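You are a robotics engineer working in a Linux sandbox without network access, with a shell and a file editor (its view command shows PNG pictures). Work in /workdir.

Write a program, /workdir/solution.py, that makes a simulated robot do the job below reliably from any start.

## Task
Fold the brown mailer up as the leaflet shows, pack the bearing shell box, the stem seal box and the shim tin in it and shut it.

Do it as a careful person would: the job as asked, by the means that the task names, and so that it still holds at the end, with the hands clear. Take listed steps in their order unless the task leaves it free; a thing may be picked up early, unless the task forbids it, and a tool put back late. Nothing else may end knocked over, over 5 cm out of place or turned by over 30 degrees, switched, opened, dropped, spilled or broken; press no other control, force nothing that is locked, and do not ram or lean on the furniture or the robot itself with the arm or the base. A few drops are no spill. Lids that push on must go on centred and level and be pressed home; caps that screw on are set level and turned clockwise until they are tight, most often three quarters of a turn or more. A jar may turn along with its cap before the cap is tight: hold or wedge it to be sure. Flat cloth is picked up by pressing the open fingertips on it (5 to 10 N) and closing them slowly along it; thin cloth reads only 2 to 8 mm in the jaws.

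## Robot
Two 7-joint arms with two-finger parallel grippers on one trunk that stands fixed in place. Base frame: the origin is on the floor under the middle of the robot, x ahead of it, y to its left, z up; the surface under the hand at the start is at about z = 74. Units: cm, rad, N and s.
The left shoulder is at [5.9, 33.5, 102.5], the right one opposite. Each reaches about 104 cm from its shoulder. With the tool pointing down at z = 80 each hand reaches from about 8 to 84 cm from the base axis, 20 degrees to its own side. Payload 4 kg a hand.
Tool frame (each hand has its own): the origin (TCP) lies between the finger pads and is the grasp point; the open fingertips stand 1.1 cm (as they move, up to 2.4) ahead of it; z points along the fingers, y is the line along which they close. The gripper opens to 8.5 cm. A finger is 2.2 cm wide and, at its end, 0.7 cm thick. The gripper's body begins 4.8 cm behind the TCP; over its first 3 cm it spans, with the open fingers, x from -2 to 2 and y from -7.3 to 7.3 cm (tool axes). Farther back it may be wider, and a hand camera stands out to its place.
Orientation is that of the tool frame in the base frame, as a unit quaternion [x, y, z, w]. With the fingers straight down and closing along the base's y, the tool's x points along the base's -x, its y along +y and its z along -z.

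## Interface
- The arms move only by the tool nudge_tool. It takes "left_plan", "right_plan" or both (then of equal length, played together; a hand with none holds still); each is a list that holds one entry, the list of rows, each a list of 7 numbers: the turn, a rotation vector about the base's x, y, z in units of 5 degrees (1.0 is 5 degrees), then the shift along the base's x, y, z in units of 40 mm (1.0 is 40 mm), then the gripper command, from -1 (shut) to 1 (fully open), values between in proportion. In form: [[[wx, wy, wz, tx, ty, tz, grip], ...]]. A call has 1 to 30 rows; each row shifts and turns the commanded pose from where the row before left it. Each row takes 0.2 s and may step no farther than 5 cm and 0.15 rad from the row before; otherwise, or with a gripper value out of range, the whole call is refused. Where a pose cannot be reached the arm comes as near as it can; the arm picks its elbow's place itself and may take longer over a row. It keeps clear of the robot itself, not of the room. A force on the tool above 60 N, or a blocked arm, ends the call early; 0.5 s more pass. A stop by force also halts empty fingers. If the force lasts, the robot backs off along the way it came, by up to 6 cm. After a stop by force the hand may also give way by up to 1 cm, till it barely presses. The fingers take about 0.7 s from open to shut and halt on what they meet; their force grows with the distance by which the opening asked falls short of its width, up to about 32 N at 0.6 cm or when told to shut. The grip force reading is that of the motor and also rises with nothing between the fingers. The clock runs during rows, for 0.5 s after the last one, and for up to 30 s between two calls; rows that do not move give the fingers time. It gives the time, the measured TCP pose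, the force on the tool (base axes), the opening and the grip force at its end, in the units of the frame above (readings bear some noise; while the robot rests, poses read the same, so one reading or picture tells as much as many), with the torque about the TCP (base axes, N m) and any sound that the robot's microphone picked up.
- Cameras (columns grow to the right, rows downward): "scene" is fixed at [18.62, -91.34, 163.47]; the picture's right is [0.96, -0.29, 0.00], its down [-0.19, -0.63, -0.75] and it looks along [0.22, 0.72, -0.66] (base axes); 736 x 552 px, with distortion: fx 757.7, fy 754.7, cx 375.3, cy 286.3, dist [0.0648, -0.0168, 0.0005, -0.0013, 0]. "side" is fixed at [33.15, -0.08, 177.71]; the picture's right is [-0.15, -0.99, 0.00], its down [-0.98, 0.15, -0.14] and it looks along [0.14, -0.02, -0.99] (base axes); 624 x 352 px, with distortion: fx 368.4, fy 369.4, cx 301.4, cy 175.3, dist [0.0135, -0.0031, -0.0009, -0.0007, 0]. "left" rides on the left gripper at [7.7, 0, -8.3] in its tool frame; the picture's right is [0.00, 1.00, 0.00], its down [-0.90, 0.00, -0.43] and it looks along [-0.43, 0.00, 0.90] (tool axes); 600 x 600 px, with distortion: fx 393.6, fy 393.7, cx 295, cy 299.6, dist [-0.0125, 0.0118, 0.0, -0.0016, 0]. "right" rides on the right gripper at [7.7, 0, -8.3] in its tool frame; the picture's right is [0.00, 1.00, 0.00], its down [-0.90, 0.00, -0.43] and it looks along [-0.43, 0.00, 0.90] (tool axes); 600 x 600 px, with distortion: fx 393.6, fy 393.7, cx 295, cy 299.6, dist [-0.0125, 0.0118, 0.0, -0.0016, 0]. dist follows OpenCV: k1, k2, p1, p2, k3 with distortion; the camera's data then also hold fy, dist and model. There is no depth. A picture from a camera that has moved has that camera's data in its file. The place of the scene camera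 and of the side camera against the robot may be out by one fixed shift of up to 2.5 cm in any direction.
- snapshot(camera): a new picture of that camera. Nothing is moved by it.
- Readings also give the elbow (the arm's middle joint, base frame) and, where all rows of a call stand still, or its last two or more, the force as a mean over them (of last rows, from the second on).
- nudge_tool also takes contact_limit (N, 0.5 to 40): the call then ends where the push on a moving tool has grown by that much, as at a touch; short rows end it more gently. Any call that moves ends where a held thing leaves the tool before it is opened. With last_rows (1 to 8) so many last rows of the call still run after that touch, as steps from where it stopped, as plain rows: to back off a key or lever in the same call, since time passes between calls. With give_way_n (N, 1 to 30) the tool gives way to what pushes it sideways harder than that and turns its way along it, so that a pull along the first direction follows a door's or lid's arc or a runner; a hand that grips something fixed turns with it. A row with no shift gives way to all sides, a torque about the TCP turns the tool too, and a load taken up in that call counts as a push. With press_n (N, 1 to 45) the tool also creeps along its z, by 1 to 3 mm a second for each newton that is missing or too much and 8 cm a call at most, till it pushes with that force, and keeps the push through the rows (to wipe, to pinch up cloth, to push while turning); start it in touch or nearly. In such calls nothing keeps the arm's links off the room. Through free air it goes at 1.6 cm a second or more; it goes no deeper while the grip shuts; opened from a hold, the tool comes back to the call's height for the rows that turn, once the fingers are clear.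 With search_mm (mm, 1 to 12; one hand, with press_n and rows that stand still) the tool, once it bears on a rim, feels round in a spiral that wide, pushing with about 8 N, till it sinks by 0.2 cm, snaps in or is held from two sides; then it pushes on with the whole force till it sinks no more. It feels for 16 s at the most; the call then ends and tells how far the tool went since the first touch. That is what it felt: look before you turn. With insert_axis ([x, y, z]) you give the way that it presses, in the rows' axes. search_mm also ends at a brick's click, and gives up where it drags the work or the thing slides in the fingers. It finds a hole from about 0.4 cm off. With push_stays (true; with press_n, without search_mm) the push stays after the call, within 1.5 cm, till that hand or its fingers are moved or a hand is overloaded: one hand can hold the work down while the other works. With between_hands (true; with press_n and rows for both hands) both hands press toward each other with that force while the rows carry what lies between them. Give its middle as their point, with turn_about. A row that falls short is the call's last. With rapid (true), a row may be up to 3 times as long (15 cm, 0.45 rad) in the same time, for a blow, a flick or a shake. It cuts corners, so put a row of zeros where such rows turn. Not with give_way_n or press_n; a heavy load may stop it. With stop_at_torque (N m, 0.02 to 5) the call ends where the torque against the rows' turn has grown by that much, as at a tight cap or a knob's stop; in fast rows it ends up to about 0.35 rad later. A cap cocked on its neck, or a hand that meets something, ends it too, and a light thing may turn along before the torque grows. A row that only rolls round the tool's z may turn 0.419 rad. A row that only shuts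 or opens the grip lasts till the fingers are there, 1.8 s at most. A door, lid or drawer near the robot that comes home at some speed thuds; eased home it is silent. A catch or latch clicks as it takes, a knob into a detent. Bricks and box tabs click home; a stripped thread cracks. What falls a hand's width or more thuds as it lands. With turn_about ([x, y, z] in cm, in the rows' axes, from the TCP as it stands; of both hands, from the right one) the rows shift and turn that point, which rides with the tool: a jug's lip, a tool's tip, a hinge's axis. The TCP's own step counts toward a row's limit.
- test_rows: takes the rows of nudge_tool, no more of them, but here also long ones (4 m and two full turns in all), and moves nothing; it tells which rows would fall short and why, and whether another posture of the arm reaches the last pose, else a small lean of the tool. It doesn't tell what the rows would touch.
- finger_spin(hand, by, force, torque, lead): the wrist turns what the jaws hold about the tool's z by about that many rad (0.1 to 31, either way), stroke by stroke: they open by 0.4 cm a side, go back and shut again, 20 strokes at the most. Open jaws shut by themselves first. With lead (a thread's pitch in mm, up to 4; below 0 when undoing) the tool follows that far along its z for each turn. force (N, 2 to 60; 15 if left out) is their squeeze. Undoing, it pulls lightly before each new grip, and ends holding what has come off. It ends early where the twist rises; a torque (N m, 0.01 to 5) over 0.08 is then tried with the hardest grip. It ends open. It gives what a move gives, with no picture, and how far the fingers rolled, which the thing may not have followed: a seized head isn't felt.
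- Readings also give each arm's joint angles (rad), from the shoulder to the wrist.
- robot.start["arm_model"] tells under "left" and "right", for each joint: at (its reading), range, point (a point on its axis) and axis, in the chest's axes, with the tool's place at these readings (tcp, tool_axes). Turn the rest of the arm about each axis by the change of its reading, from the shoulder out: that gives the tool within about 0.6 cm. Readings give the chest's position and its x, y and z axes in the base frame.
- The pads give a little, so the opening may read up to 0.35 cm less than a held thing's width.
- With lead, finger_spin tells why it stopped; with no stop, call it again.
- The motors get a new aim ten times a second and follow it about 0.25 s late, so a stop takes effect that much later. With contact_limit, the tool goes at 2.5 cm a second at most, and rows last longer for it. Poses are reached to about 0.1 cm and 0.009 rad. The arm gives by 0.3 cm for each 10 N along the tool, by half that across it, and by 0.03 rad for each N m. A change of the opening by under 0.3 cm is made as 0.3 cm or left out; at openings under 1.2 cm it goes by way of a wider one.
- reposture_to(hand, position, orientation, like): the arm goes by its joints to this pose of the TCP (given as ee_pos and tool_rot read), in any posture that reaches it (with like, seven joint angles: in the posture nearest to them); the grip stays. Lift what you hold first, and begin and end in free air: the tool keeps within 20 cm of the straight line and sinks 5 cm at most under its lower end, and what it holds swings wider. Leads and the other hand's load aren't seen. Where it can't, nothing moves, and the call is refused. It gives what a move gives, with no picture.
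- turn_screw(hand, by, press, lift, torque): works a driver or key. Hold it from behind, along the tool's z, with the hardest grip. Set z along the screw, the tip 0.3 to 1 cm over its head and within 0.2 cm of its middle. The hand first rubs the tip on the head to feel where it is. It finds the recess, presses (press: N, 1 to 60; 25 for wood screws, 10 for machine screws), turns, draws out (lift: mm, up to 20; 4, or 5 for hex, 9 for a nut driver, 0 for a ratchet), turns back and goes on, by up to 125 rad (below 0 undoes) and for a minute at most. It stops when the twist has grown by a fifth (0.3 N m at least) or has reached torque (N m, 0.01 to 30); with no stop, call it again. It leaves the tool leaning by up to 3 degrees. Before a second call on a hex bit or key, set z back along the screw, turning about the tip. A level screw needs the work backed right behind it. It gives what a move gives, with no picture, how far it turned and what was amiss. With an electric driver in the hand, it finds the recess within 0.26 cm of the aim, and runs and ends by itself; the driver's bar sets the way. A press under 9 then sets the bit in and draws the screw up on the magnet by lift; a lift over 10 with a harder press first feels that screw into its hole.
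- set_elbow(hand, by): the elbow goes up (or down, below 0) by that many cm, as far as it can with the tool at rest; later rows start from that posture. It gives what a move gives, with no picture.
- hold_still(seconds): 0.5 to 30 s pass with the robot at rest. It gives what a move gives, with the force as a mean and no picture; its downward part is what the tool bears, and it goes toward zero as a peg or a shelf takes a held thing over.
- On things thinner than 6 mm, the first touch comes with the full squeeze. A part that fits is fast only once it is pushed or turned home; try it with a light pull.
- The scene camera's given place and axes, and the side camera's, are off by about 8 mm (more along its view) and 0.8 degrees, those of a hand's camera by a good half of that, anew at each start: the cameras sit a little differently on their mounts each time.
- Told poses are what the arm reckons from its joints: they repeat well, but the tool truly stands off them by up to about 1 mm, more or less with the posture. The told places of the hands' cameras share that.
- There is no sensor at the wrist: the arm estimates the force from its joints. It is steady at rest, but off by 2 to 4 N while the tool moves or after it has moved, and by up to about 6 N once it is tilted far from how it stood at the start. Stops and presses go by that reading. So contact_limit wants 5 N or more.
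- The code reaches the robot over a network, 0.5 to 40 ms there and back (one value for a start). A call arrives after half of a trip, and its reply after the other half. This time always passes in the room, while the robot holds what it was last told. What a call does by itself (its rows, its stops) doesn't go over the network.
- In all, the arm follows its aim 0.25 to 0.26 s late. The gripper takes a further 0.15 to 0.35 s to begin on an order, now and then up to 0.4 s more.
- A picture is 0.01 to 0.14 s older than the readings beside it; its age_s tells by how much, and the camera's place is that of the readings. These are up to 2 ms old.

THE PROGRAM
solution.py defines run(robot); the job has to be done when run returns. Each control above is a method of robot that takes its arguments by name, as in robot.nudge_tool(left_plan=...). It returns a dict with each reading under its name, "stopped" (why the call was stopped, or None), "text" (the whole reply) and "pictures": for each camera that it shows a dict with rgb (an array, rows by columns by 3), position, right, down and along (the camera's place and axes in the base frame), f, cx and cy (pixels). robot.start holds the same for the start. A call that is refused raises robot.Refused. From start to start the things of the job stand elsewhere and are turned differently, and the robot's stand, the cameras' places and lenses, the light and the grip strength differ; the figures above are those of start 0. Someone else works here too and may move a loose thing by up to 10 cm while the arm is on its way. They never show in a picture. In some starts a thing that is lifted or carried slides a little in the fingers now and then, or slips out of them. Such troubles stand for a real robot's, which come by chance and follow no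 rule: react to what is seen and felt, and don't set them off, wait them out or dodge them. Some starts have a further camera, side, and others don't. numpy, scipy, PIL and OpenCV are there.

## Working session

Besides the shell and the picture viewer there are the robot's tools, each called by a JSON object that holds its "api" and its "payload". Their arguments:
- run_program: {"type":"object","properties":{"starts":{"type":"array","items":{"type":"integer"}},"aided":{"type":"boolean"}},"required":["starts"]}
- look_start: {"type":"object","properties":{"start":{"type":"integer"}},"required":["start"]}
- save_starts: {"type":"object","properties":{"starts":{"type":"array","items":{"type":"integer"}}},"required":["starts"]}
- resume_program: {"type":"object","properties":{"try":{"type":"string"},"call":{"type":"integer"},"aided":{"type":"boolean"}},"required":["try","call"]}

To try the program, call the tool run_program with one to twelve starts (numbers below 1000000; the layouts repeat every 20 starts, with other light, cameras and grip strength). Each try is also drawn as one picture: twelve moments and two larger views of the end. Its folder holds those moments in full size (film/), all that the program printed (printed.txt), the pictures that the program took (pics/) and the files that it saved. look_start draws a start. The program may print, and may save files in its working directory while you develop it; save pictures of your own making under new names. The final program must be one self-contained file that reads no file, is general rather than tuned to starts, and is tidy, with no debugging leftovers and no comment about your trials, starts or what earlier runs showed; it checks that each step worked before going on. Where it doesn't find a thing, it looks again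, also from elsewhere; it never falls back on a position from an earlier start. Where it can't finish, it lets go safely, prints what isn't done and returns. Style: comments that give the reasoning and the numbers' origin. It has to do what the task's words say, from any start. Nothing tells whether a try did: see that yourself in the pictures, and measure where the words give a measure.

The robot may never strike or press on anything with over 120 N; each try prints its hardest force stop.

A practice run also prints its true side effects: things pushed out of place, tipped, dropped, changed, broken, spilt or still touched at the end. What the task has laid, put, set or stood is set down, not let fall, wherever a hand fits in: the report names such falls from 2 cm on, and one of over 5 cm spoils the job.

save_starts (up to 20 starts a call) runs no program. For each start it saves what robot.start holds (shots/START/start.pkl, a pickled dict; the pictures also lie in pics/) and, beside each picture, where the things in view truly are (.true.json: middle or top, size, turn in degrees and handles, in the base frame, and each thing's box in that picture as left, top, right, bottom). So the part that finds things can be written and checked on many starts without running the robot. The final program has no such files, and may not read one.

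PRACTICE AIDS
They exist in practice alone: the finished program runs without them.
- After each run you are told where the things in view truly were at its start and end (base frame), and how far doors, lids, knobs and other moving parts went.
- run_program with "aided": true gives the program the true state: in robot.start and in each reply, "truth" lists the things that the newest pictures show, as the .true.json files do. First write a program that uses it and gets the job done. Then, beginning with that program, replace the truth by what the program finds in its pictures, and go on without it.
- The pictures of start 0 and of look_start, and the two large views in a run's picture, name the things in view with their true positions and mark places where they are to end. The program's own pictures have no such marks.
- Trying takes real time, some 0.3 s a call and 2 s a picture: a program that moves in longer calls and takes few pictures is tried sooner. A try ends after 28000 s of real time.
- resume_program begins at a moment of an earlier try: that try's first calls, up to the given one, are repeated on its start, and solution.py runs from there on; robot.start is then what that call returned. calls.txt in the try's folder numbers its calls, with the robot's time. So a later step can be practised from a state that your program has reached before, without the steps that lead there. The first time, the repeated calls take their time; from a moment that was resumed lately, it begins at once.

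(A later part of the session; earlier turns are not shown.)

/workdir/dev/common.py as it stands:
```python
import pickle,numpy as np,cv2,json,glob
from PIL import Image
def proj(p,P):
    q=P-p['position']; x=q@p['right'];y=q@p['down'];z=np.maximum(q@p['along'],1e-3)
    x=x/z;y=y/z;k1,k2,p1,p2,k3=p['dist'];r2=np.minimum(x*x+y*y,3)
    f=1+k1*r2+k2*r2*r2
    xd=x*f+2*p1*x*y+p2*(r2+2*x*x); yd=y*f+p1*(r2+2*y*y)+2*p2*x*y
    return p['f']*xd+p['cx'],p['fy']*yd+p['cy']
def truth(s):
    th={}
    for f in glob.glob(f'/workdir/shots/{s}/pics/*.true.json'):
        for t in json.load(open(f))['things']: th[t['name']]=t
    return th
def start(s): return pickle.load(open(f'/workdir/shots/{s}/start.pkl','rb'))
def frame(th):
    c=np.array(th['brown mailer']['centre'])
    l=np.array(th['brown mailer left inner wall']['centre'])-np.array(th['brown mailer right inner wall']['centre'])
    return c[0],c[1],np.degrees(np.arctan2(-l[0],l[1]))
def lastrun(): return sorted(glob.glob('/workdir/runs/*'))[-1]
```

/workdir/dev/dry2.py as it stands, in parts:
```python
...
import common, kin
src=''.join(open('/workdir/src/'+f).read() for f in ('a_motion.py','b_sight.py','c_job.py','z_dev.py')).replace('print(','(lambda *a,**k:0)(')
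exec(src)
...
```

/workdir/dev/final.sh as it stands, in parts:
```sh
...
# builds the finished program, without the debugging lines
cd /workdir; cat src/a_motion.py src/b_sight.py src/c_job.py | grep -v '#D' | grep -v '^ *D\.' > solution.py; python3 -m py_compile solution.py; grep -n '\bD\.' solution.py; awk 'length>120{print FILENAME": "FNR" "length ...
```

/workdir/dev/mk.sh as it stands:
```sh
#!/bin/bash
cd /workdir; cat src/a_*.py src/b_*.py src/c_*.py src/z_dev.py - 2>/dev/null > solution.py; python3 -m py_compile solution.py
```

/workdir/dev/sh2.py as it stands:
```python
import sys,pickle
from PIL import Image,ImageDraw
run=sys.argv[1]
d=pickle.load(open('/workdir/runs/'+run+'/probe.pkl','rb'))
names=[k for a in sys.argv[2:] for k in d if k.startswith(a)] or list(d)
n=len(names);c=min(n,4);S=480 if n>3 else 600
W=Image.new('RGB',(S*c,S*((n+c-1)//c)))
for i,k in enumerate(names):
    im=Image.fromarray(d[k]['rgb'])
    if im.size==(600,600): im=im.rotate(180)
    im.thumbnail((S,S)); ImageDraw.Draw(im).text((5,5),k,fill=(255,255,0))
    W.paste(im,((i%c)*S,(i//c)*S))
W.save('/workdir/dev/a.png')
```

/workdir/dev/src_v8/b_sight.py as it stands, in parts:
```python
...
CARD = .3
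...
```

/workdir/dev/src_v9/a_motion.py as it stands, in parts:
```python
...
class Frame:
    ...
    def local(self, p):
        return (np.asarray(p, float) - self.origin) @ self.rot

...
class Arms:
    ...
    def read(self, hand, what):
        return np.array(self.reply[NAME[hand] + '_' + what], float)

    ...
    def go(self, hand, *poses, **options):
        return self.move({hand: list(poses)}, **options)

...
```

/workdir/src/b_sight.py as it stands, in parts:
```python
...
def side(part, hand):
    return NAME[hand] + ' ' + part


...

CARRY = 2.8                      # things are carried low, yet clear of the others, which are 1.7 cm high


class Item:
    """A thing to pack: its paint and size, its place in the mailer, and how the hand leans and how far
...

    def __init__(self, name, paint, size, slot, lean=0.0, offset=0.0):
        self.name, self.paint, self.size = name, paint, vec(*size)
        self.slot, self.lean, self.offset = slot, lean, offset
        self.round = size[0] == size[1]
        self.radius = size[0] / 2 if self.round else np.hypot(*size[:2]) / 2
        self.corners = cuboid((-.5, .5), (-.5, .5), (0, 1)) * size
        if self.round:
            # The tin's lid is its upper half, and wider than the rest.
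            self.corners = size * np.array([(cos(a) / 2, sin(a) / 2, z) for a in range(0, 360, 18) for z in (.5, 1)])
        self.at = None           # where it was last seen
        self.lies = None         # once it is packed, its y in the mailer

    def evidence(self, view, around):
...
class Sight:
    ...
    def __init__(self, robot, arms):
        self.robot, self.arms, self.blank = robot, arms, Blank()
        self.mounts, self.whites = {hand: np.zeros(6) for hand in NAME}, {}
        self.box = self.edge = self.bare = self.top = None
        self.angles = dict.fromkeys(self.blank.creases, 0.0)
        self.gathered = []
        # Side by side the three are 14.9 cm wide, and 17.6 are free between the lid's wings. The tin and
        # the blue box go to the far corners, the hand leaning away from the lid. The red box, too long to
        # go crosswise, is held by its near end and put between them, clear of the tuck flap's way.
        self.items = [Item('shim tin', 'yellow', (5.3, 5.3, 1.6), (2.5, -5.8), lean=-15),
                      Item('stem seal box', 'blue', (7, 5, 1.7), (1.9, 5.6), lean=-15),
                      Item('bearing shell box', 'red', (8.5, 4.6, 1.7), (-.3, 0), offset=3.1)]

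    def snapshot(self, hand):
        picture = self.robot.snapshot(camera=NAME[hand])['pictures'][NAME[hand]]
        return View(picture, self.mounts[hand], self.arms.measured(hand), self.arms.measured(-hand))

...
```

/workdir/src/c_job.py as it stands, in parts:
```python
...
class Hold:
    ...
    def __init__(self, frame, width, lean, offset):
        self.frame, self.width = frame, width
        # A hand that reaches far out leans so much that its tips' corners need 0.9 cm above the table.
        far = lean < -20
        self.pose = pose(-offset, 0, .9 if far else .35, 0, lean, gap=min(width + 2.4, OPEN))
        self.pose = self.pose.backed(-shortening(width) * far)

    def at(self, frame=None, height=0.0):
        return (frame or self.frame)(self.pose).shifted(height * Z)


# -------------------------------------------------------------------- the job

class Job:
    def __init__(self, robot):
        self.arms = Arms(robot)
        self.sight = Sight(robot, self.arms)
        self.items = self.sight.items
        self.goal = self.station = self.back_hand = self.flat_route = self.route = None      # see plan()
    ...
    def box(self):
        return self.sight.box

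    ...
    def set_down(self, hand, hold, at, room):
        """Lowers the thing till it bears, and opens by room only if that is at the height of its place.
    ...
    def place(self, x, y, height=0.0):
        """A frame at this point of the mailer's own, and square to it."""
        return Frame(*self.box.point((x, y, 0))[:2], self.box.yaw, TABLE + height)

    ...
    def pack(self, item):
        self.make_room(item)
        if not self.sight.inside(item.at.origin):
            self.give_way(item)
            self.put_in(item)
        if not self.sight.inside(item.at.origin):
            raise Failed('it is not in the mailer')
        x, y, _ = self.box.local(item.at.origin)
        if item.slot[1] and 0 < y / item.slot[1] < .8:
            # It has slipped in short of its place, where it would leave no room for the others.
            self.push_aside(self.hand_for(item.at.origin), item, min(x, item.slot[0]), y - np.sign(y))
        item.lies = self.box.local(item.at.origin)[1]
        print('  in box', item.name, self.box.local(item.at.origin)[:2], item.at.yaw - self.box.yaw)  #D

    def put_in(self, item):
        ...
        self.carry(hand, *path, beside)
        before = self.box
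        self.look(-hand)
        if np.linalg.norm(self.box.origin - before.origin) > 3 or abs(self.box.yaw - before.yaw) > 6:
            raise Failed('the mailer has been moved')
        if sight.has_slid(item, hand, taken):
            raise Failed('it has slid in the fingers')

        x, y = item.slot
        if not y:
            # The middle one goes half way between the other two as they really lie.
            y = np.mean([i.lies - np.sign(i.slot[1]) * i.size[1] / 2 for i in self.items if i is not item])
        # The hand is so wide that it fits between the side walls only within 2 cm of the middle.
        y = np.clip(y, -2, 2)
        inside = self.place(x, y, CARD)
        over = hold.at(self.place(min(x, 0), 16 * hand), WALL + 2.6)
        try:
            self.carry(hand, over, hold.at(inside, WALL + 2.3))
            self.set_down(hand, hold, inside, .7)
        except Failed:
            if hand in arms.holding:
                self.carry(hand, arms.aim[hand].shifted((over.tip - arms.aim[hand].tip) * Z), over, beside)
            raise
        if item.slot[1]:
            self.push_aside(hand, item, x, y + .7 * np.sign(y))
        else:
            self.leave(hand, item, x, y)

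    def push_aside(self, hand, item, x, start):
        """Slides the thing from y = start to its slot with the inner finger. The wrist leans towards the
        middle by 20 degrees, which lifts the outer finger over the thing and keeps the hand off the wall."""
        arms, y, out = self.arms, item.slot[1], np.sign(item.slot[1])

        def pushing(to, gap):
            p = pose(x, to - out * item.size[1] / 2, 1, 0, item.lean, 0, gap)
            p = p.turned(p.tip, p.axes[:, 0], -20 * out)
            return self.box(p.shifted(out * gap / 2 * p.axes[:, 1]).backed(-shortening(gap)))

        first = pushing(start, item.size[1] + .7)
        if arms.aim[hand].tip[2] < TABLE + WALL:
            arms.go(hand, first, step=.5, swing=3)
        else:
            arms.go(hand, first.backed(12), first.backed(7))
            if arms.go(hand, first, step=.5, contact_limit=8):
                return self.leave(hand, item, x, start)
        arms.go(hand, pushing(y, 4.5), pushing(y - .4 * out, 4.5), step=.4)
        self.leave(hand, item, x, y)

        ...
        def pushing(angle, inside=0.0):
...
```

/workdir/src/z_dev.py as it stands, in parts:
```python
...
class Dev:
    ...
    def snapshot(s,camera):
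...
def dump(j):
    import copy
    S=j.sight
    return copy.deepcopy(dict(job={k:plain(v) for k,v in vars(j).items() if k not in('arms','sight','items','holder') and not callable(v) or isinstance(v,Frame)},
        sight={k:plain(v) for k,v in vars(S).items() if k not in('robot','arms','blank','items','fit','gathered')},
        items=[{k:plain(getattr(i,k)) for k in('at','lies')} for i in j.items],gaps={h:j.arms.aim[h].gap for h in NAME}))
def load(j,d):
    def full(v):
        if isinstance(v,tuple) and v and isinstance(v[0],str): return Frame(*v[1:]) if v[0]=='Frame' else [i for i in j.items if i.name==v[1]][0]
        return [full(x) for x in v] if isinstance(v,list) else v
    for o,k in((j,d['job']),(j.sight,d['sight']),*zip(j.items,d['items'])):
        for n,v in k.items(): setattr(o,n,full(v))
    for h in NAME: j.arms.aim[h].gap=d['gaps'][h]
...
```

{"api": "run_program", "payload": {"starts": [180,182,193,184,187,191], "aided": true}}

```text
start 180: the program ran to its end; ended at 828 s after 444 calls; force stops 0; side effects: shim tin was dropped, not set down; shim tin was let fall 8 cm into its place; picture: runs/090_start180/film.png
truly, at the start (base frame, cm): brown mailer middle [40.8, 1.9, 74.1], turned -105.0 degrees; bearing shell box middle [54.3, -35.5, 74.8], turned 176.0 degrees; brown mailer inside top [41.2, 1.8, 74.3], turned -105.0 degrees; stem seal box middle [51.6, 41.5, 74.8], turned 164.0 degrees; shim tin middle [65.1, -21.5, 74.8], turned -136.0 degrees; brown mailer right back ear middle [46.7, -12.8, 74.1], turned to 0.0 degrees (shut 90.0, open 0.0); brown mailer right inner wall middle [35.4, -18.7, 74.1], turned to 0.0 degrees (shut 90.0, open 0.0); brown mailer right lid wing middle [56.3, -14.3, 74.1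], turned to 0.0 degrees (shut 90.0, open 0.0); brown mailer right wall top middle [36.4, -15.1, 74.1], turned to 0.0 degrees (shut 90.0, open 0.0); brown mailer left inner wall middle [46.1, 22.6, 74.1], turned to 0.0 degrees (shut 90.0, open 0.0); brown mailer left wall top middle [45.2, 18.9, 74.1], turned to 0.0 degrees (shut 90.0, open 0.0); brown mailer left outer wall middle [44.2, 15.3, 74.1], turned to 0.0 degrees (shut 90.0, open 0.0); brown mailer right outer wall middle [37.3, -11.4, 74.1], turned to 0.0 degrees (shut 90.0, open 0.0); brown mailer left back ear middle [53.2, 11.9, 74.1], turned to 0.0 degrees (shut 90.0, open 0.0); brown mailer left front ear middle [34.8, 16.6, 74.1], turned to -0.0 degrees (shut 90.0, open 0.0); brown mailer left lid wing middle [62.2, 8.5, 74.1], turned to 0.0 degrees (shut 90.0, open 0.0)
truly, at the end (base frame, cm): brown mailer middle [45.2, 1.9, 74.1], turned -91.0 degrees; bearing shell box middle [44.8, 2.0, 75.1], turned 180.0 degrees; brown mailer inside top [45.6, 1.9, 74.3], turned -91.0 degrees; stem seal box middle [47.3, 7.4, 75.1], turned -1.0 degrees; shim tin middle [47.0, -3.7, 75.1], turned -124.0 degrees; brown mailer right wall top middle [45.0, -8.1, 81.0], turned to 91.0 degrees (shut 90.0, open 0.0); brown mailer left wall top middle [45.3, 11.9, 81.1], turned to 90.3 degrees (shut 90.0, open 0.0); brown mailer left front ear middle [41.9, 12.0, 77.5], turned to 89.5 degrees (shut 90.0, open 0.0); brown mailer right front ear middle [41.6, -8.1, 77.5], turned to 89.5 degrees (shut 90.0, open 0.0); brown mailer left lid wing middle [45.3, 11.1, 78.3], turned to 91.1 degrees (shut 90.0, open 0.0); brown mailer right lid wing middle [45.1, -7.2, 78.3], turned to 91.9 degrees (shut 90.0, open 0.0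); brown mailer right outer wall middle [45.0, -8.4, 77.6], turned to 89.6 degrees (shut 90.0, open 0.0); brown mailer left outer wall middle [45.3, 12.3, 77.6], turned to 89.6 degrees (shut 90.0, open 0.0); brown mailer left inner wall middle [45.3, 11.5, 77.6], turned to 89.1 degrees (shut 90.0, open 0.0); brown mailer right inner wall middle [45.0, -7.7, 77.6], turned to 88.5 degrees (shut 90.0, open 0.0); brown mailer right back ear middle [48.4, -8.2, 77.4], turned to 89.6 degrees (shut 90.0, open 0.0)
truly, parts that move: brown mailer right back ear turns from 90 (shut) to 0 (open) degrees: 0 at the start, -19.4 to 151.6 on the way, 89.6 at the end; brown mailer right inner wall turns from 90 (shut) to 0 (open) degrees: 0 at the start, 0 to 109.2 on the way, 88.5 at the end; brown mailer right lid wing turns from 90 (shut) to 0 (open) degrees: 0 at the start, 0 to 158.3 on the way, 91.9 at the end; brown mailer right wall top turns from 90 (shut) to 0 (open) degrees: 0 at the start, 0 to 99.4 on the way, 91 at the end; brown mailer left inner wall turns from 90 (shut) to 0 (open) degrees: 0 at the start, 0 to 108.6 on the way, 89.1 at the end; brown mailer left wall top turns from 90 (shut) to 0 (open) degrees: 0 at the start, 0 to 91 on the way, 90.3 at the end; brown mailer left outer wall turns from 90 (shut) to 0 (open) degrees: 0 at the start, 0 to 90.5 on the way, 89.6 at the end; brown mailer right outer wall turns from 90 (shut) to 0 (open) degrees: 0 at the start, 0 to 90.4 on the way, 89.6 at the end
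END t=828 [45.2  1.9  0.1] -1 t0 B=91 F=89 lfe=90 li=89 lo=90 lt=90 lw=91 rbe=90 rfe=90 ri=88 ro=90 rt=91 rw=92 | L [-1  1  0] R [ 0 -1 -2]

start 182: the program ran to its end; ended at 837 s after 445 calls; force stops 0; side effects: seal box was dropped, not set down; stem seal box was let fall 6 cm into its place; picture: runs/090_start182/film.png
truly, at the start (base frame, cm): brown mailer middle [49.2, -10.5, 74.1], turned -81.0 degrees; bearing shell box middle [50.4, -41.5, 74.8], turned 157.0 degrees; brown mailer inside top [49.6, -10.4, 74.3], turned -81.0 degrees; stem seal box middle [68.1, 28.2, 74.8], turned -54.0 degrees; shim tin middle [65.2, -44.8, 74.8], turned -134.0 degrees; brown mailer right front ear middle [41.7, -24.5, 74.1], turned to -0.0 degrees (shut 90.0, open 0.0); brown mailer right wall top middle [51.8, -27.9, 74.1], turned to 0.0 degrees (shut 90.0, open 0.0); brown mailer right inner wall middle [52.3, -31.5, 74.1], turned to 0.0 degrees (shut 90.0, open 0.0); brown mailer right outer wall middle [51.2, -24.1, 74.1], turned to 0.0 degrees (shut 90.0, open 0.0); brown mailer left wall top middle [46.5, 6.9, 74.1], turned to 0.0 degrees (shut 90.0, open 0.0); brown mailer left outer wall middle [47.1, 3.2, 74.1], turned to 0.0 degrees (shut 90.0, open 0.0); brown mailer left inner wall middle [46.0, 10.6, 74.1], turned to 0.0 degrees (shut 90.0, open 0.0); brown mailer left front ear middle [37.9, 0.7, 74.1], turned to -0.0 degrees (shut 90.0, open 0.0); brown mailer left back ear middle [56.6, 3.6, 74.1], turned to 0.0 degrees (shut 90.0, open 0.0); brown mailer right back ear middle [60.4, -21.7, 74.1], turned to 0.0 degrees (shut 90.0, open 0.0); brown mailer front wall middle [39.7, -11.9, 74.1], turned to 0.0 degrees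 (shut 90.0, open 0.0)
truly, at the end (base frame, cm): brown mailer middle [45.2, -8.1, 74.1], turned -90.0 degrees; bearing shell box middle [44.9, -6.9, 75.1], turned 180.0 degrees; brown mailer inside top [45.6, -8.1, 74.3], turned -90.0 degrees; stem seal box middle [46.2, -1.4, 76.8], turned -178.0 degrees; shim tin middle [48.0, -13.7, 75.1], turned 109.0 degrees; brown mailer left wall top middle [45.3, 2.0, 81.1], turned to 83.5 degrees (shut 90.0, open 0.0); brown mailer right wall top middle [45.2, -18.1, 81.0], turned to 91.7 degrees (shut 90.0, open 0.0); brown mailer left front ear middle [41.8, 2.0, 77.5], turned to 89.5 degrees (shut 90.0, open 0.0); brown mailer right front ear middle [41.7, -18.1, 77.5], turned to 89.5 degrees (shut 90.0, open 0.0); brown mailer right lid wing middle [45.2, -17.2, 78.3], turned to 91.8 degrees (shut 90.0, open 0.0); brown mailer left lid wing middle [45.3, 1.1, 78.3], turned to 90.5 degrees (shut 90.0, open 0.0); brown mailer right outer wall middle [45.2, -18.4, 77.6], turned to 89.6 degrees (shut 90.0, open 0.0); brown mailer left outer wall middle [45.3, 2.3, 77.6], turned to 89.6 degrees (shut 90.0, open 0.0); brown mailer left inner wall middle [45.3, 1.6, 77.7], turned to 95.9 degrees (shut 90.0, open 0.0); brown mailer right inner wall middle [45.2, -17.7, 77.6], turned to 87.7 degrees (shut 90.0, open 0.0); brown mailer right back ear middle [48.5, -18.1, 77.4], turned to 89.6 degrees (shut 90.0, open 0.0)
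truly, parts that move: brown mailer right front ear turns from 90 (shut) to 0 (open) degrees: -0 at the start, -10.5 to 153.7 on the way, 89.5 at the end; brown mailer right wall top turns from 90 (shut) to 0 (open) degrees: 0 at the start, 0 to 99.9 on the way, 91.7 at the end; brown mailer right inner wall turns from 90 (shut) to 0 (open) degrees: 0 at the start, 0 to 108.3 on the way, 87.7 at the end; brown mailer right outer wall turns from 90 (shut) to 0 (open) degrees: 0 at the start, 0 to 90.4 on the way, 89.6 at the end; brown mailer left wall top turns from 90 (shut) to 0 (open) degrees: 0 at the start, 0 to 86.7 on the way, 83.5 at the end; brown mailer left outer wall turns from 90 (shut) to 0 (open) degrees: 0 at the start, 0 to 90.4 on the way, 89.6 at the end; brown mailer left inner wall turns from 90 (shut) to 0 (open) degrees: 0 at the start, 0 to 110.1 on the way, 95.9 at the end; brown mailer left front ear turns from 90 (shut) to 0 (open) degrees: -0 at the start, -10.5 to 148.7 on the way, 89.5 at the end
END t=837 [45.2 -8.1  0.1] 0 t0 B=91 F=89 lfe=90 li=96 lo=90 lt=84 lw=90 rbe=90 rfe=90 ri=88 ro=90 rt=92 rw=92 | L [ 1  0 -1] R [ 0 -3  0]

start 193: the program ran to its end; ended at 816 s after 418 calls; force stops 0; side effects: none; picture: runs/090_start193/film.png
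truly, at the start (base frame, cm): brown mailer middle [56.3, 6.7, 74.1], turned -99.0 degrees; bearing shell box middle [66.8, -29.2, 74.8], turned 166.0 degrees; brown mailer inside top [56.7, 6.7, 74.3], turned -99.0 degrees; stem seal box middle [72.5, 31.4, 74.8], turned -86.0 degrees; shim tin middle [56.4, -34.4, 74.8], turned -159.0 degrees; brown mailer left front ear middle [48.9, 20.8, 74.1], turned to -0.0 degrees (shut 90.0, open 0.0); brown mailer left outer wall middle [58.4, 20.4, 74.1], turned to 0.0 degrees (shut 90.0, open 0.0); brown mailer front wall middle [46.8, 8.2, 74.1], turned to 0.0 degrees (shut 90.0, open 0.0); brown mailer left wall top middle [59.0, 24.1, 74.1], turned to 0.0 degrees (shut 90.0, open 0.0); brown mailer left inner wall middle [59.5, 27.8, 74.1], turned to 0.0 degrees (shut 90.0, open 0.0); brown mailer left back ear middle [67.6, 17.9, 74.1], turned to 0.0 degrees (shut 90.0, open 0.0); brown mailer back wall middle [65.8, 5.3, 74.1], turned to -0.0 degrees (shut 90.0, open 0.0); brown mailer right front ear middle [45.0, -4.4, 74.1], turned to -0.0 degrees (shut 90.0, open 0.0); brown mailer right outer wall middle [54.2, -6.9, 74.1], turned to 0.0 degrees (shut 90.0, open 0.0); brown mailer left lid wing middle [76.9, 15.5, 74.1], turned to 0.0 degrees (shut 90.0, open 0.0); brown mailer right back ear middle [63.7, -7.3, 74.1], turned to 0.0 degrees (shut 90.0, open 0.0)
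truly, at the end (base frame, cm): brown mailer middle [49.2, 2.0, 74.1], turned -90.0 degrees; bearing shell box middle [48.9, 2.0, 75.1], turned 180.0 degrees; brown mailer inside top [49.6, 2.0, 74.3], turned -90.0 degrees; stem seal box middle [51.2, 7.5, 75.1], turned 180.0 degrees; shim tin middle [52.3, -3.7, 75.1], turned 137.0 degrees; brown mailer right wall top middle [49.3, -8.0, 81.1], turned to 88.3 degrees (shut 90.0, open 0.0); brown mailer left wall top middle [49.1, 12.1, 81.0], turned to 90.4 degrees (shut 90.0, open 0.0); brown mailer right front ear middle [45.8, -8.0, 77.5], turned to 89.5 degrees (shut 90.0, open 0.0); brown mailer left front ear middle [45.7, 12.0, 77.5], turned to 89.5 degrees (shut 90.0, open 0.0); brown mailer right lid wing middle [49.3, -7.1, 78.4], turned to 92.2 degrees (shut 90.0, open 0.0); brown mailer left lid wing middle [49.1, 11.2, 78.4], turned to 90.2 degrees (shut 90.0, open 0.0); brown mailer right outer wall middle [49.3, -8.3, 77.6], turned to 89.6 degrees (shut 90.0, open 0.0); brown mailer left outer wall middle [49.1, 12.4, 77.6], turned to 89.6 degrees (shut 90.0, open 0.0); brown mailer right inner wall middle [49.3, -7.6, 77.7], turned to 91.1 degrees (shut 90.0, open 0.0); brown mailer left inner wall middle [49.1, 11.7, 77.6], turned to 89.0 degrees (shut 90.0, open 0.0); brown mailer left back ear middle [52.4, 12.1, 77.4], turned to 89.6 degrees (shut 90.0, open 0.0)
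truly, parts that move: brown mailer left front ear turns from 90 (shut) to 0 (open) degrees: -0 at the start, -9.8 to 154.8 on the way, 89.5 at the end; brown mailer left outer wall turns from 90 (shut) to 0 (open) degrees: 0 at the start, 0 to 90.4 on the way, 89.6 at the end; brown mailer front wall turns from 90 (shut) to 0 (open) degrees: 0 at the start, 0 to 139.7 on the way, 89.2 at the end; brown mailer left wall top turns from 90 (shut) to 0 (open) degrees: 0 at the start, 0 to 98.2 on the way, 90.4 at the end; brown mailer left inner wall turns from 90 (shut) to 0 (open) degrees: 0 at the start, 0 to 108.2 on the way, 89 at the end; brown mailer left back ear turns from 90 (shut) to 0 (open) degrees: 0 at the start, -17.8 to 147.3 on the way, 89.6 at the end; brown mailer back wall turns from 90 (shut) to 0 (open) degrees: -0 at the start, -0.1 to 150.4 on the way, 91.1 at the end; brown mailer right front ear turns from 90 (shut) to 0 (open) degrees: -0 at the start, -9.8 to 145.9 on the way, 89.5 at the end
END t=816 [49.2  2.   0.1] 0 t0 B=91 F=89 lbe=90 lfe=90 li=89 lo=90 lt=90 lw=90 rfe=90 ri=91 ro=90 rt=88 rw=92 | L [0 1 4] R [ 0 -2  0]

start 184: the program ran to its end; ended at 888 s after 475 calls; force stops 0; side effects: none; picture: runs/090_start184/film.png
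truly, at the start (base frame, cm): brown mailer middle [52.8, -15.2, 74.1], turned -69.0 degrees; bearing shell box middle [54.2, -48.3, 74.8], turned 100.0 degrees; brown mailer inside top [53.2, -15.1, 74.3], turned -69.0 degrees; stem seal box middle [67.7, 14.2, 74.8], turned 71.0 degrees; shim tin middle [47.3, -36.9, 74.8], turned 134.0 degrees; brown mailer left front ear middle [39.3, -6.8, 74.1], turned to -0.0 degrees (shut 90.0, open 0.0); brown mailer left wall top middle [46.4, 1.1, 74.1], turned to 0.0 degrees (shut 90.0, open 0.0); brown mailer left inner wall middle [45.1, 4.6, 74.1], turned to 0.0 degrees (shut 90.0, open 0.0); brown mailer left outer wall middle [47.8, -2.4, 74.1], turned to 0.0 degrees (shut 90.0, open 0.0); brown mailer front wall middle [43.9, -18.7, 74.1], turned to 0.0 degrees (shut 90.0, open 0.0); brown mailer left back ear middle [57.0, 0.1, 74.1], turned to 0.0 degrees (shut 90.0, open 0.0); brown mailer right inner wall middle [60.5, -35.1, 74.1], turned to 0.0 degrees (shut 90.0, open 0.0); brown mailer back wall middle [61.8, -11.8, 74.1], turned to -0.0 degrees (shut 90.0, open 0.0); brown mailer right front ear middle [48.6, -30.6, 74.1], turned to -0.0 degrees (shut 90.0, open 0.0); brown mailer right wall top middle [59.1, -31.6, 74.1], turned to 0.0 degrees (shut 90.0, open 0.0); brown mailer left lid wing middle [66.3, 2.6, 74.1], turned to 0.0 degrees (shut 90.0, open 0.0)
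truly, at the end (base frame, cm): brown mailer middle [48.9, -8.1, 74.1], turned -89.0 degrees; bearing shell box middle [48.5, -8.1, 75.1], turned -179.0 degrees; brown mailer inside top [49.3, -8.1, 74.3], turned -89.0 degrees; stem seal box middle [50.1, -2.7, 75.1], turned 1.0 degrees; shim tin middle [51.7, -13.6, 75.1], turned 170.0 degrees; brown mailer right wall top middle [49.1, -18.1, 81.0], turned to 92.6 degrees (shut 90.0, open 0.0); brown mailer left wall top middle [48.7, 1.9, 81.1], turned to 85.7 degrees (shut 90.0, open 0.0); brown mailer right front ear middle [45.6, -18.2, 77.5], turned to 89.5 degrees (shut 90.0, open 0.0); brown mailer right lid wing middle [49.0, -17.2, 78.4], turned to 92.3 degrees (shut 90.0, open 0.0); brown mailer left front ear middle [45.3, 1.8, 77.5], turned to 89.5 degrees (shut 90.0, open 0.0); brown mailer left lid wing middle [48.8, 1.1, 78.4], turned to 90.3 degrees (shut 90.0, open 0.0); brown mailer right outer wall middle [49.1, -18.5, 77.6], turned to 89.6 degrees (shut 90.0, open 0.0); brown mailer left outer wall middle [48.7, 2.2, 77.6], turned to 89.6 degrees (shut 90.0, open 0.0); brown mailer right inner wall middle [49.1, -17.7, 77.6], turned to 86.9 degrees (shut 90.0, open 0.0); brown mailer left inner wall middle [48.7, 1.5, 77.7], turned to 93.7 degrees (shut 90.0, open 0.0); brown mailer right back ear middle [52.4, -18.1, 77.4], turned to 89.6 degrees (shut 90.0, open 0.0)
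truly, parts that move: brown mailer left front ear turns from 90 (shut) to 0 (open) degrees: -0 at the start, -8.3 to 146.1 on the way, 89.5 at the end; brown mailer left wall top turns from 90 (shut) to 0 (open) degrees: 0 at the start, -0.1 to 92.7 on the way, 85.7 at the end; brown mailer left inner wall turns from 90 (shut) to 0 (open) degrees: 0 at the start, -0.1 to 109.7 on the way, 93.7 at the end; brown mailer left outer wall turns from 90 (shut) to 0 (open) degrees: 0 at the start, 0 to 90.4 on the way, 89.6 at the end; brown mailer front wall turns from 90 (shut) to 0 (open) degrees: 0 at the start, 0 to 139 on the way, 89.2 at the end; brown mailer left back ear turns from 90 (shut) to 0 (open) degrees: 0 at the start, -35.7 to 144.2 on the way, 89.6 at the end; brown mailer right inner wall turns from 90 (shut) to 0 (open) degrees: 0 at the start, 0 to 109.1 on the way, 86.9 at the end; brown mailer back wall turns from 90 (shut) to 0 (open) degrees: -0 at the start, -0.1 to 150 on the way, 91.1 at the end
END t=888 [48.9 -8.1  0.1] 1 t0 B=91 F=89 lfe=90 li=94 lo=90 lt=86 lw=90 rbe=90 rfe=90 ri=87 ro=90 rt=93 rw=92 | L [3 1 0] R [-2  2  0]

start 187: the program ran to its end; ended at 760 s after 394 calls; force stops 0; side effects: seal box was dropped, not set down; shim tin was dropped, not set down; stem seal box was let fall 9 cm into its place; shim tin was let fall 9 cm into its place; picture: runs/090_start187/film.png
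truly, at the start (base frame, cm): brown mailer middle [46.7, 0.1, 74.1], turned -76.0 degrees; bearing shell box middle [42.5, -25.7, 74.8], turned -50.0 degrees; brown mailer inside top [47.1, 0.2, 74.3], turned -76.0 degrees; stem seal box middle [49.0, 31.6, 74.8], turned 85.0 degrees; shim tin middle [61.2, -24.1, 74.8], turned -19.0 degrees; brown mailer right inner wall middle [51.8, -20.6, 74.1], turned to 0.0 degrees (shut 90.0, open 0.0); brown mailer right wall top middle [50.9, -17.0, 74.1], turned to 0.0 degrees (shut 90.0, open 0.0); brown mailer left outer wall middle [43.3, 13.5, 74.1], turned to 0.0 degrees (shut 90.0, open 0.0); brown mailer left wall top middle [42.4, 17.2, 74.1], turned to 0.0 degrees (shut 90.0, open 0.0); brown mailer right front ear middle [40.5, -14.6, 74.1], turned to -0.0 degrees (shut 90.0, open 0.0); brown mailer right outer wall middle [50.0, -13.3, 74.1], turned to 0.0 degrees (shut 90.0, open 0.0); brown mailer left back ear middle [52.8, 14.8, 74.1], turned to 0.0 degrees (shut 90.0, open 0.0); brown mailer left inner wall middle [41.5, 20.8, 74.1], turned to 0.0 degrees (shut 90.0, open 0.0); brown mailer left front ear middle [34.4, 10.2, 74.1], turned to -0.0 degrees (shut 90.0, open 0.0); brown mailer back wall middle [56.0, 2.4, 74.1], turned to -0.0 degrees (shut 90.0, open 0.0); brown mailer front wall middle [37.4, -2.2, 74.1], turned to 0.0 degrees (shut 90.0, open 0.0)
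truly, at the end (base frame, cm): brown mailer middle [44.2, 0.0, 74.1], turned -90.0 degrees; bearing shell box middle [43.9, 0.2, 75.1], turned 0.0 degrees; brown mailer inside top [44.6, 0.0, 74.3], turned -90.0 degrees; stem seal box middle [46.0, 5.5, 75.1], turned 0.0 degrees; shim tin middle [46.2, -5.5, 75.1], turned -18.0 degrees; brown mailer right wall top middle [44.2, -10.0, 81.0], turned to 90.8 degrees (shut 90.0, open 0.0); brown mailer left wall top middle [44.2, 10.0, 81.1], turned to 89.0 degrees (shut 90.0, open 0.0); brown mailer right front ear middle [40.7, -10.0, 77.5], turned to 89.5 degrees (shut 90.0, open 0.0); brown mailer left front ear middle [40.7, 10.0, 77.5], turned to 89.5 degrees (shut 90.0, open 0.0); brown mailer right lid wing middle [44.2, -9.1, 78.4], turned to 91.5 degrees (shut 90.0, open 0.0); brown mailer left lid wing middle [44.2, 9.1, 78.4], turned to 91.9 degrees (shut 90.0, open 0.0); brown mailer right outer wall middle [44.2, -10.3, 77.6], turned to 89.6 degrees (shut 90.0, open 0.0); brown mailer left outer wall middle [44.2, 10.4, 77.6], turned to 89.6 degrees (shut 90.0, open 0.0); brown mailer right inner wall middle [44.2, -9.6, 77.6], turned to 88.6 degrees (shut 90.0, open 0.0); brown mailer left inner wall middle [44.2, 9.6, 77.7], turned to 90.4 degrees (shut 90.0, open 0.0); brown mailer right back ear middle [47.5, -10.0, 77.4], turned to 89.6 degrees (shut 90.0, open 0.0)
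truly, parts that move: brown mailer right inner wall turns from 90 (shut) to 0 (open) degrees: 0 at the start, 0 to 103.8 on the way, 88.6 at the end; brown mailer right wall top turns from 90 (shut) to 0 (open) degrees: 0 at the start, 0 to 99.5 on the way, 90.8 at the end; brown mailer left outer wall turns from 90 (shut) to 0 (open) degrees: 0 at the start, 0 to 90.4 on the way, 89.6 at the end; brown mailer left wall top turns from 90 (shut) to 0 (open) degrees: 0 at the start, 0 to 98.6 on the way, 89 at the end; brown mailer right front ear turns from 90 (shut) to 0 (open) degrees: -0 at the start, -13 to 150.5 on the way, 89.5 at the end; brown mailer right outer wall turns from 90 (shut) to 0 (open) degrees: 0 at the start, 0 to 90.4 on the way, 89.6 at the end; brown mailer left back ear turns from 90 (shut) to 0 (open) degrees: 0 at the start, -35.6 to 149.4 on the way, 89.6 at the end; brown mailer left inner wall turns from 90 (shut) to 0 (open) degrees: 0 at the start, 0 to 109.2 on the way, 90.4 at the end
END t=760 [44.2  0.   0.1] 0 t0 B=91 F=89 lfe=90 li=90 lo=90 lt=89 lw=92 rbe=90 rfe=90 ri=89 ro=90 rt=91 rw=92 | L [ 0 -1 -1] R [0 0 0]

start 191: the program ran to its end; ended at 795 s after 415 calls; force stops 0; side effects: seal box was dropped, not set down; stem seal box was let fall 9 cm into its place; picture: runs/090_start191/film.png
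truly, at the start (base frame, cm): brown mailer middle [42.0, -12.3, 74.1], turned -69.0 degrees; bearing shell box middle [62.9, -30.6, 74.8], turned 147.0 degrees; brown mailer inside top [42.4, -12.2, 74.3], turned -69.0 degrees; stem seal box middle [51.9, 23.5, 74.8], turned 111.0 degrees; shim tin middle [58.3, -40.0, 74.8], turned -162.0 degrees; brown mailer left outer wall middle [37.0, 0.5, 74.1], turned to 0.0 degrees (shut 90.0, open 0.0); brown mailer left wall top middle [35.6, 4.1, 74.1], turned to 0.0 degrees (shut 90.0, open 0.0); brown mailer left inner wall middle [34.2, 7.5, 74.1], turned to 0.0 degrees (shut 90.0, open 0.0); brown mailer left back ear middle [46.2, 3.0, 74.1], turned to 0.0 degrees (shut 90.0, open 0.0); brown mailer left front ear middle [28.5, -3.9, 74.1], turned to -0.0 degrees (shut 90.0, open 0.0); brown mailer right wall top middle [48.4, -28.7, 74.1], turned to 0.0 degrees (shut 90.0, open 0.0); brown mailer right inner wall middle [49.8, -32.2, 74.1], turned to 0.0 degrees (shut 90.0, open 0.0); brown mailer right outer wall middle [47.0, -25.2, 74.1], turned to 0.0 degrees (shut 90.0, open 0.0); brown mailer right front ear middle [37.8, -27.7, 74.1], turned to -0.0 degrees (shut 90.0, open 0.0); brown mailer back wall middle [51.0, -8.8, 74.1], turned to -0.0 degrees (shut 90.0, open 0.0); brown mailer front wall middle [33.1, -15.8, 74.1], turned to 0.0 degrees (shut 90.0, open 0.0)
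truly, at the end (base frame, cm): brown mailer middle [45.4, -8.1, 74.1], turned -90.0 degrees; bearing shell box middle [45.0, -8.0, 75.1], turned -180.0 degrees; brown mailer inside top [45.8, -8.1, 74.3], turned -90.0 degrees; stem seal box middle [46.4, -2.3, 75.1], turned -4.0 degrees; shim tin middle [48.0, -13.7, 75.1], turned -144.0 degrees; brown mailer right wall top middle [45.4, -18.2, 81.0], turned to 91.2 degrees (shut 90.0, open 0.0); brown mailer left wall top middle [45.5, 1.9, 81.1], turned to 84.4 degrees (shut 90.0, open 0.0); brown mailer right front ear middle [42.0, -18.1, 77.5], turned to 89.5 degrees (shut 90.0, open 0.0); brown mailer left front ear middle [42.0, 1.9, 77.5], turned to 89.5 degrees (shut 90.0, open 0.0); brown mailer right lid wing middle [45.4, -17.3, 78.4], turned to 90.2 degrees (shut 90.0, open 0.0); brown mailer left lid wing middle [45.5, 1.1, 78.4], turned to 90.0 degrees (shut 90.0, open 0.0); brown mailer right outer wall middle [45.4, -18.5, 77.6], turned to 89.6 degrees (shut 90.0, open 0.0); brown mailer left outer wall middle [45.5, 2.2, 77.6], turned to 89.6 degrees (shut 90.0, open 0.0); brown mailer left inner wall middle [45.5, 1.5, 77.7], turned to 95.0 degrees (shut 90.0, open 0.0); brown mailer right inner wall middle [45.4, -17.8, 77.6], turned to 88.2 degrees (shut 90.0, open 0.0); brown mailer right back ear middle [48.7, -18.2, 77.4], turned to 89.6 degrees (shut 90.0, open 0.0)
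truly, parts that move: brown mailer left outer wall turns from 90 (shut) to 0 (open) degrees: 0 at the start, 0 to 90.4 on the way, 89.6 at the end; brown mailer left wall top turns from 90 (shut) to 0 (open) degrees: 0 at the start, 0 to 86.6 on the way, 84.4 at the end; brown mailer left inner wall turns from 90 (shut) to 0 (open) degrees: 0 at the start, 0 to 110.7 on the way, 95 at the end; brown mailer left back ear turns from 90 (shut) to 0 (open) degrees: 0 at the start, -32.5 to 143.3 on the way, 89.6 at the end; brown mailer left front ear turns from 90 (shut) to 0 (open) degrees: -0 at the start, -11.3 to 148.1 on the way, 89.5 at the end; brown mailer right wall top turns from 90 (shut) to 0 (open) degrees: 0 at the start, 0 to 99.7 on the way, 91.2 at the end; brown mailer right inner wall turns from 90 (shut) to 0 (open) degrees: 0 at the start, 0 to 109.6 on the way, 88.2 at the end; brown mailer right outer wall turns from 90 (shut) to 0 (open) degrees: 0 at the start, 0 to 90.5 on the way, 89.6 at the end
END t=794 [45.4 -8.1  0.1] 0 t0 B=91 F=89 lfe=90 li=95 lo=90 lt=84 lw=90 rbe=90 rfe=90 ri=88 ro=90 rt=91 rw=90 | L [ 0 -1  0] R [0 1 1]
```

```bash
cd /workdir && ls dev/*.png pics | head -30; python3 - <<'E'
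import pickle,glob
d=pickle.load(open('runs/090_start187/probe.pkl','rb'))
print(list(d)[:10])
t=d[list(d)[2]]['truth']; print([k for k in t if 'mailer' not in k])
E
python3 dev/sh2.py 090_start187 002 003 004 005
```

```text
dev/a.png
dev/b.png
dev/scenes0.png
dev/scenes1.png

pics:
['000_survey_l', '001_survey_r', '002_survey_l', '003_survey_r', '004_survey_l', '005_survey_r', '006_survey_l', '007_survey_r', '008_spot_r', '009_spot_r']
['bearing shell box', 'stem seal box', 'shim tin']
```

View /workdir/dev/a.png

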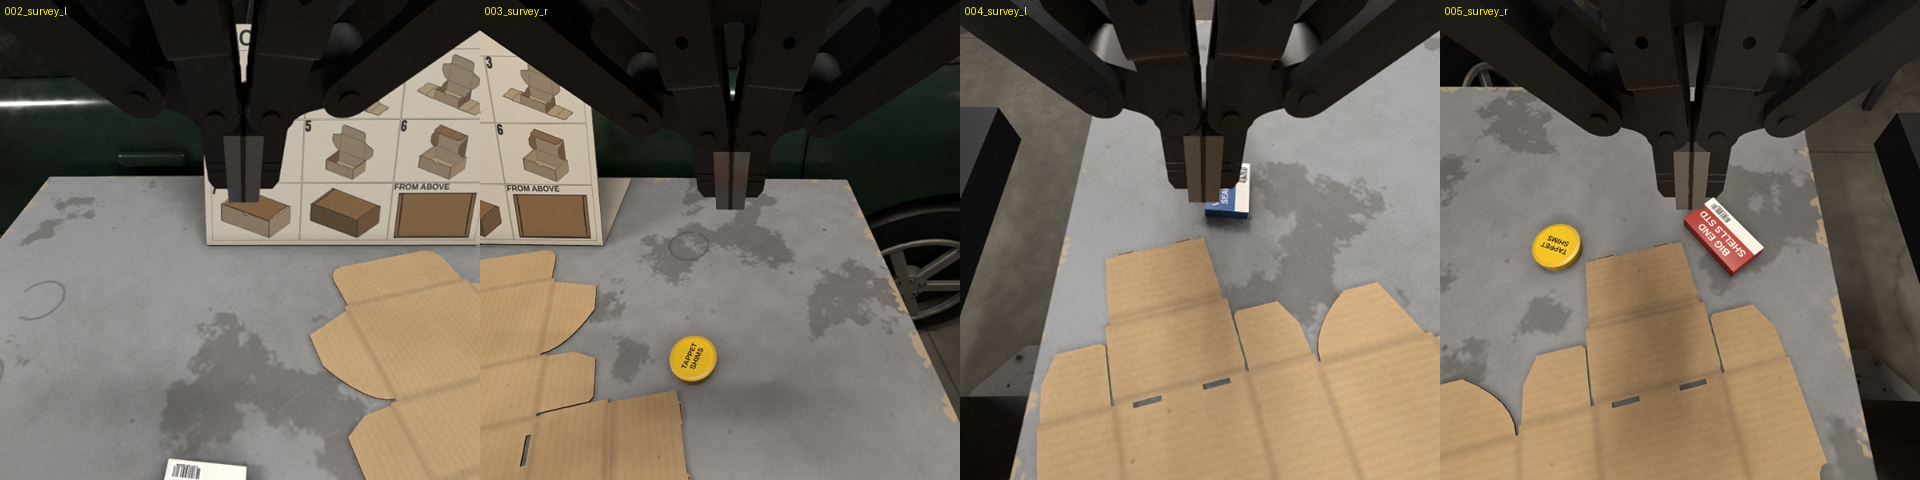

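```bash
cd /workdir && rm -rf dev/src_v10 && cp -r src dev/src_v10 && python3 - <<'E'
p='src/b_sight.py'; s=open(p).read()
a=s.index("        # Side by side the three are 14.9 cm wide"); b=s.index("    def snapshot(self, hand):")
s=s[:a]+'''        # The boxes go to the far corners, the hand leaning away from the lid; the lid's wings leave them
        # 8.8 cm to either side. That is 7 cm between them, too little for the tin and both fingers, so the
        # tin is held short of its middle and set down where one finger is in front of the shorter box.
        self.items = [Item('bearing shell box', 'red', (8.5, 4.6, 1.7), (1.2, -6.1), -15),
                      Item('stem seal box', 'blue', (7, 5, 1.7), (2.1, 6), -15),
                      Item('shim tin', 'yellow', (5.3, 5.3, 1.6), (-2.1, .35), -5, offset=.8)]

'''+s[b:]
s=s.replace("def __init__(self, name, paint, size, slot, lean=0.0, offset=0.0):","def __init__(self, name, paint, size, slot, lean, offset=0.0):")
s=s.replace("        self.lies = None         # once it is packed, its y in the mailer\n","")
open(p,'w').write(s)
p='src/c_job.py'; s=open(p).read()
s=s.replace("""        if item.slot[1] and 0 < y / item.slot[1] < .8:
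""","""        if abs(item.slot[1]) > ROOM and 0 < y / item.slot[1] < .8:
""")
s=s.replace("        item.lies = self.box.local(item.at.origin)[1]\n","")
a=s.index("        x, y = item.slot\n        if not y:"); b=s.index("        inside = self.place(x, y, CARD)")
s=s[:a]+"        x, y = item.slot[0], np.clip(item.slot[1], -ROOM, ROOM)\n"+s[b:]
s=s.replace("""            self.set_down(hand, hold, inside, .7)""","""            self.set_down(hand, hold, inside, .6)""")
s=s.replace("""        if item.slot[1]:
            self.push_aside(hand, item, x, y + .7 * np.sign(y))""","""        if abs(item.slot[1]) > ROOM:
            self.push_aside(hand, item, x, y + .7 * np.sign(y))""")
s=s.replace("arms.go(hand, pushing(y, 4.5), pushing(y - .4 * out, 4.5), step=.4)","arms.go(hand, pushing(y, 4), pushing(y - .4 * out, 4), step=.4)")
s=s.replace("""# -------------------------------------------------------------------- the job

""","""# -------------------------------------------------------------------- the job

CARRY = 2.8                      # things are carried low, yet clear of the others, which are 1.7 cm high
ROOM = 2.0                       # the hand is so wide that it can be only this far off the mailer's middle


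""")
open(p,'w').write(s)
p='src/b_sight.py'; s=open(p).read()
s=s.replace("""CARRY = 2.8                      # things are carried low, yet clear of the others, which are 1.7 cm high


""","")
open(p,'w').write(s)
p='src/z_dev.py'; s=open(p).read()
s=s.replace("for k in('at','lies')","for k in('at',)")
open(p,'w').write(s)
E
grep -n "lies\b" src/*.py dev/dry.py | head; python3 dev/dry.py | cut -c1-200;  (python3 dev/dry2.py 0 60 2>&1 | grep -v '{} *$' | cut -c1-200 | tail -12)
```

```text
src/a_motion.py:131:    """One finger touches the card at point. The other, which lies from it in the direction across,
src/b_sight.py:433:        """Looks for the thing where most of its paint lies on the table; tells whether it is there."""
src/c_job.py:316:            # the table, miss a thing that lies flat and tip one that stands.
src/c_job.py:391:        """Lifts the hand out of the mailer, and looks whether the thing lies at that point of it."""
0 t633 st(0,11) ['e 7', 't 9', 'h>3'] {} 
1 t642 st(0,7) ['e>2', 't>4', 'h 2'] {} 
2 t626 st(-3,-1) ['e 0', 't 12', 'h 8'] {} 
3 t644 st(2,16) ['e>2', 't 12', 'h 4'] {} 
4 t657 st(-1,1) ['e 2', 't>2', 'h>4'] {} 
5 t625 st(-4,1) ['e 8', 't 10', 'h 22'] {} 
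6 t622 st(-5,-0) ['e 2', 't 0', 'h 3'] {} 
7 t655 st(2,0) ['e>2', 't 0', 'h>2'] {} 
8 t629 st(-8,0) ['e 1', 't 3', 'h 3'] {} 
9 t632 st(2,-1) ['e 0', 't 4', 'h>2'] {} 
10 t686 st(-1,-11) ['e>2', 't>2', 'h>5'] {} 
11 t640 st(2,-11) ['e>2', 't 1', 'h 2'] {} 
12 t641 st(-4,-1) ['e 0', 't 1', 'h>4'] {} 
13 t625 st(-5,1) ['e 5', 't 1', 'h 8'] {} 
14 t629 st(-0,1) ['e>2', 't 10', 'h 8'] {} 
15 t647 st(2,1) ['e>2', 't 2', 'h 7'] {} 
16 t654 st(2,-14) ['e 1', 't>2', 'h 16'] {} 
17 t643 st(2,3) ['e 4', 't>2', 'h>4'] {} 
18 t668 st(-5,-21) ['e>2', 't 3', 'h>2'] {} 
19 t627 st(0,-2) ['e 10', 't>2', 'h 1'] {} 
FAIL 0 packing the bearing shell box the bearing shell box could not be taken
2 e45 (58,4,-26) 65,-34 89,26 81,-30 st(-1,-0) ['e 6', 't>3', 'h>16'] {('front_wall', 'left'): np.float64(73.5)}
7 e45 (63,2,-16) 70,-23 72,40 94,-31 st(-7,0) ['e>2', 't>8', 'h>11'] {('front_wall', 'left'): np.float64(73.3)}
13 e45 (63,4,-14) 70,-26 84,35 90,-23 st(-6,-0) ['e>2', 't>2', 'h>11'] {('front_wall', 'left'): np.float64(72.6)}
FAIL 15 packing the bearing shell box the bearing shell box could not be taken
FAIL 26 packing the bearing shell box the bearing shell box could not be taken
FAIL 41 packing the bearing shell box the bearing shell box could not be taken
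```

```bash
cd /workdir && sed -n 44,80p dev/dry2.py | cut -c1-260; for n in 0 15 26 41; do python3 dev/dry2.py $n $((n+1)) | cut -c1-200; done; sed 's#/workdir/src/#/workdir/dev/src_v10/#' dev/dry2.py > /tmp/dry2_old.py; python3 /tmp/dry2_old.py 0 60 | grep -v '{} *$' | cut -c1-200
```

```text
Arms.gap=gap; Arms.check_holds=lambda s:0
Arms.read0=Arms.read; Arms.read=lambda s,h,w: vec(0,0,30) if w=='ft_force' else s.read0(h,w)
TH=[common.truth(n) for n in range(20)]; FR=[common.frame(t) for t in TH]; ST=common.start(0)
for n in range(int(sys.argv[1]),int(sys.argv[2])):
    g=np.random.default_rng(n); e=g.choice([25,30,35,40,45]); x=e+g.uniform(10,19); y=g.uniform(-24,10); a=g.uniform(-32,37); r=Fake(ST); j=Job(r); s=j.sight; s.box=Frame(x,y,a); parks=[]
    for i in j.items:
        while 1:
            k=g.integers(20); p=np.array(TH[k][i.name]['centre'][:2])-FR[k][:2]+(x,y)+g.uniform(-4,4,2); l=s.box.local(vec(*p,TABLE))
            if p[0]>e+6 and min(distance_to(l,(-6.3,6.3),25),distance_to(l,(-13,31),15.8))>i.radius+1 and all(np.linalg.norm(o.at.origin[:2]-p)>9 for o in j.items if o.at): break
        i.at=Frame(*p,g.uniform(-90,90))
    s.edge=e; lay='e%d (%.0f,%.0f,%.0f) '%(e,x,y,a)+' '.join('%.0f,%.0f'%tuple(i.at.origin[:2]) for i in j.items)
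    loc=np.array([s.box.local(c) for c in CELLS])
    s.bare=((CELLS[...,0]>s.edge)&(CELLS[...,0]<s.edge+70)&(abs(CELLS[...,1])<55)&~((abs(loc[...,0])<6.3)&(abs(loc[...,1])<25))&~((abs(loc[...,0]-9)<22)&(abs(loc[...,1])<15.8))).astype('u1')
    def follow(hands,e):
        s.angles.update(e)
        if who().endswith('front_wall/look') and not e: s.box=Frame(s.box.origin[0]-j.overhang_missing(),s.box.origin[1],s.box.yaw)
        if who().endswith('back_wall/look'): s.box=Frame(s.box.origin[0]-2,s.box.origin[1],s.box.yaw-7*j.back_hand)
        return True
    s.follow=follow; s.gather=s.find_blank=s.in_hand=s.has_slid=lambda *a:None; s.calibrate=s.spot=lambda *a:True
    mr=j.make_room
    def make_room(i):
        b=i.at; mr(i)
        if not j.latched: parks.append('%s%s%.0f'%(i.name[1],'>' if i.at is not b else ' ',j.room_at(i,i.at.origin)))
    j.make_room=make_room
    N=[]
    for what,step,least in j.steps():
        n0=CNT[0]
        try: step(); N.append(CNT[0]-n0)
        except Failed as e: print('FAIL',n,what,e)
    print(n,lay,'st(%.0f,%.0f)'%(j.station.origin[0]-x,j.station.yaw-a),parks,r.bad)
FAIL 0 packing the bearing shell box the bearing shell box could not be taken
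0 e45 (57,-23,-31) 71,-62 66,20 57,-58 st(-1,1) ['e 6', 't>2', 'h 8'] {}
FAIL 15 packing the bearing shell box the bearing shell box could not be taken
15 e45 (62,-12,-29) 73,-51 87,23 63,-44 st(-6,1) ['e 5', 't>5', 'h 6'] {}
FAIL 26 packing the bearing shell box the bearing shell box could not be taken
26 e45 (57,-22,17) 72,-51 84,15 53,-45 st(-1,1) ['e 1', 't>2', 'h -4'] {}
FAIL 41 packing the bearing shell box the bearing shell box could not be taken
41 e40 (57,-20,25) 66,-61 62,12 78,-43 st(-6,1) ['e 11', 't>2', 'h 2'] {}
2 e45 (58,4,-26) 68,-45 89,26 68,-31 st(-1,-0) ['h 19', 't>3', 'e 5'] {('front_wall', 'left'): np.float64(73.5)}
7 e45 (63,2,-16) 59,-30 75,46 76,-32 st(-7,0) ['h 3', 't 15', 'e>7'] {('front_wall', 'left'): np.float64(73.3)}
13 e45 (63,4,-14) 84,-42 86,23 70,-35 st(-6,-0) ['h 20', 't>2', 'e 9'] {('front_wall', 'left'): np.float64(72.6)}
FAIL 55 packing the shim tin the shim tin could not be takenTraceback (most recent call last):
  File "/tmp/dry2_old.py", line 71, in <module>
    try: step(); N.append(CNT[0]-n0)
         ~~~~^^
  File "<string>", line 1067, in pack
  File "<string>", line 1100, in put_in
TypeError: unsupported operand type(s) for -: 'NoneType' and 'float'
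```

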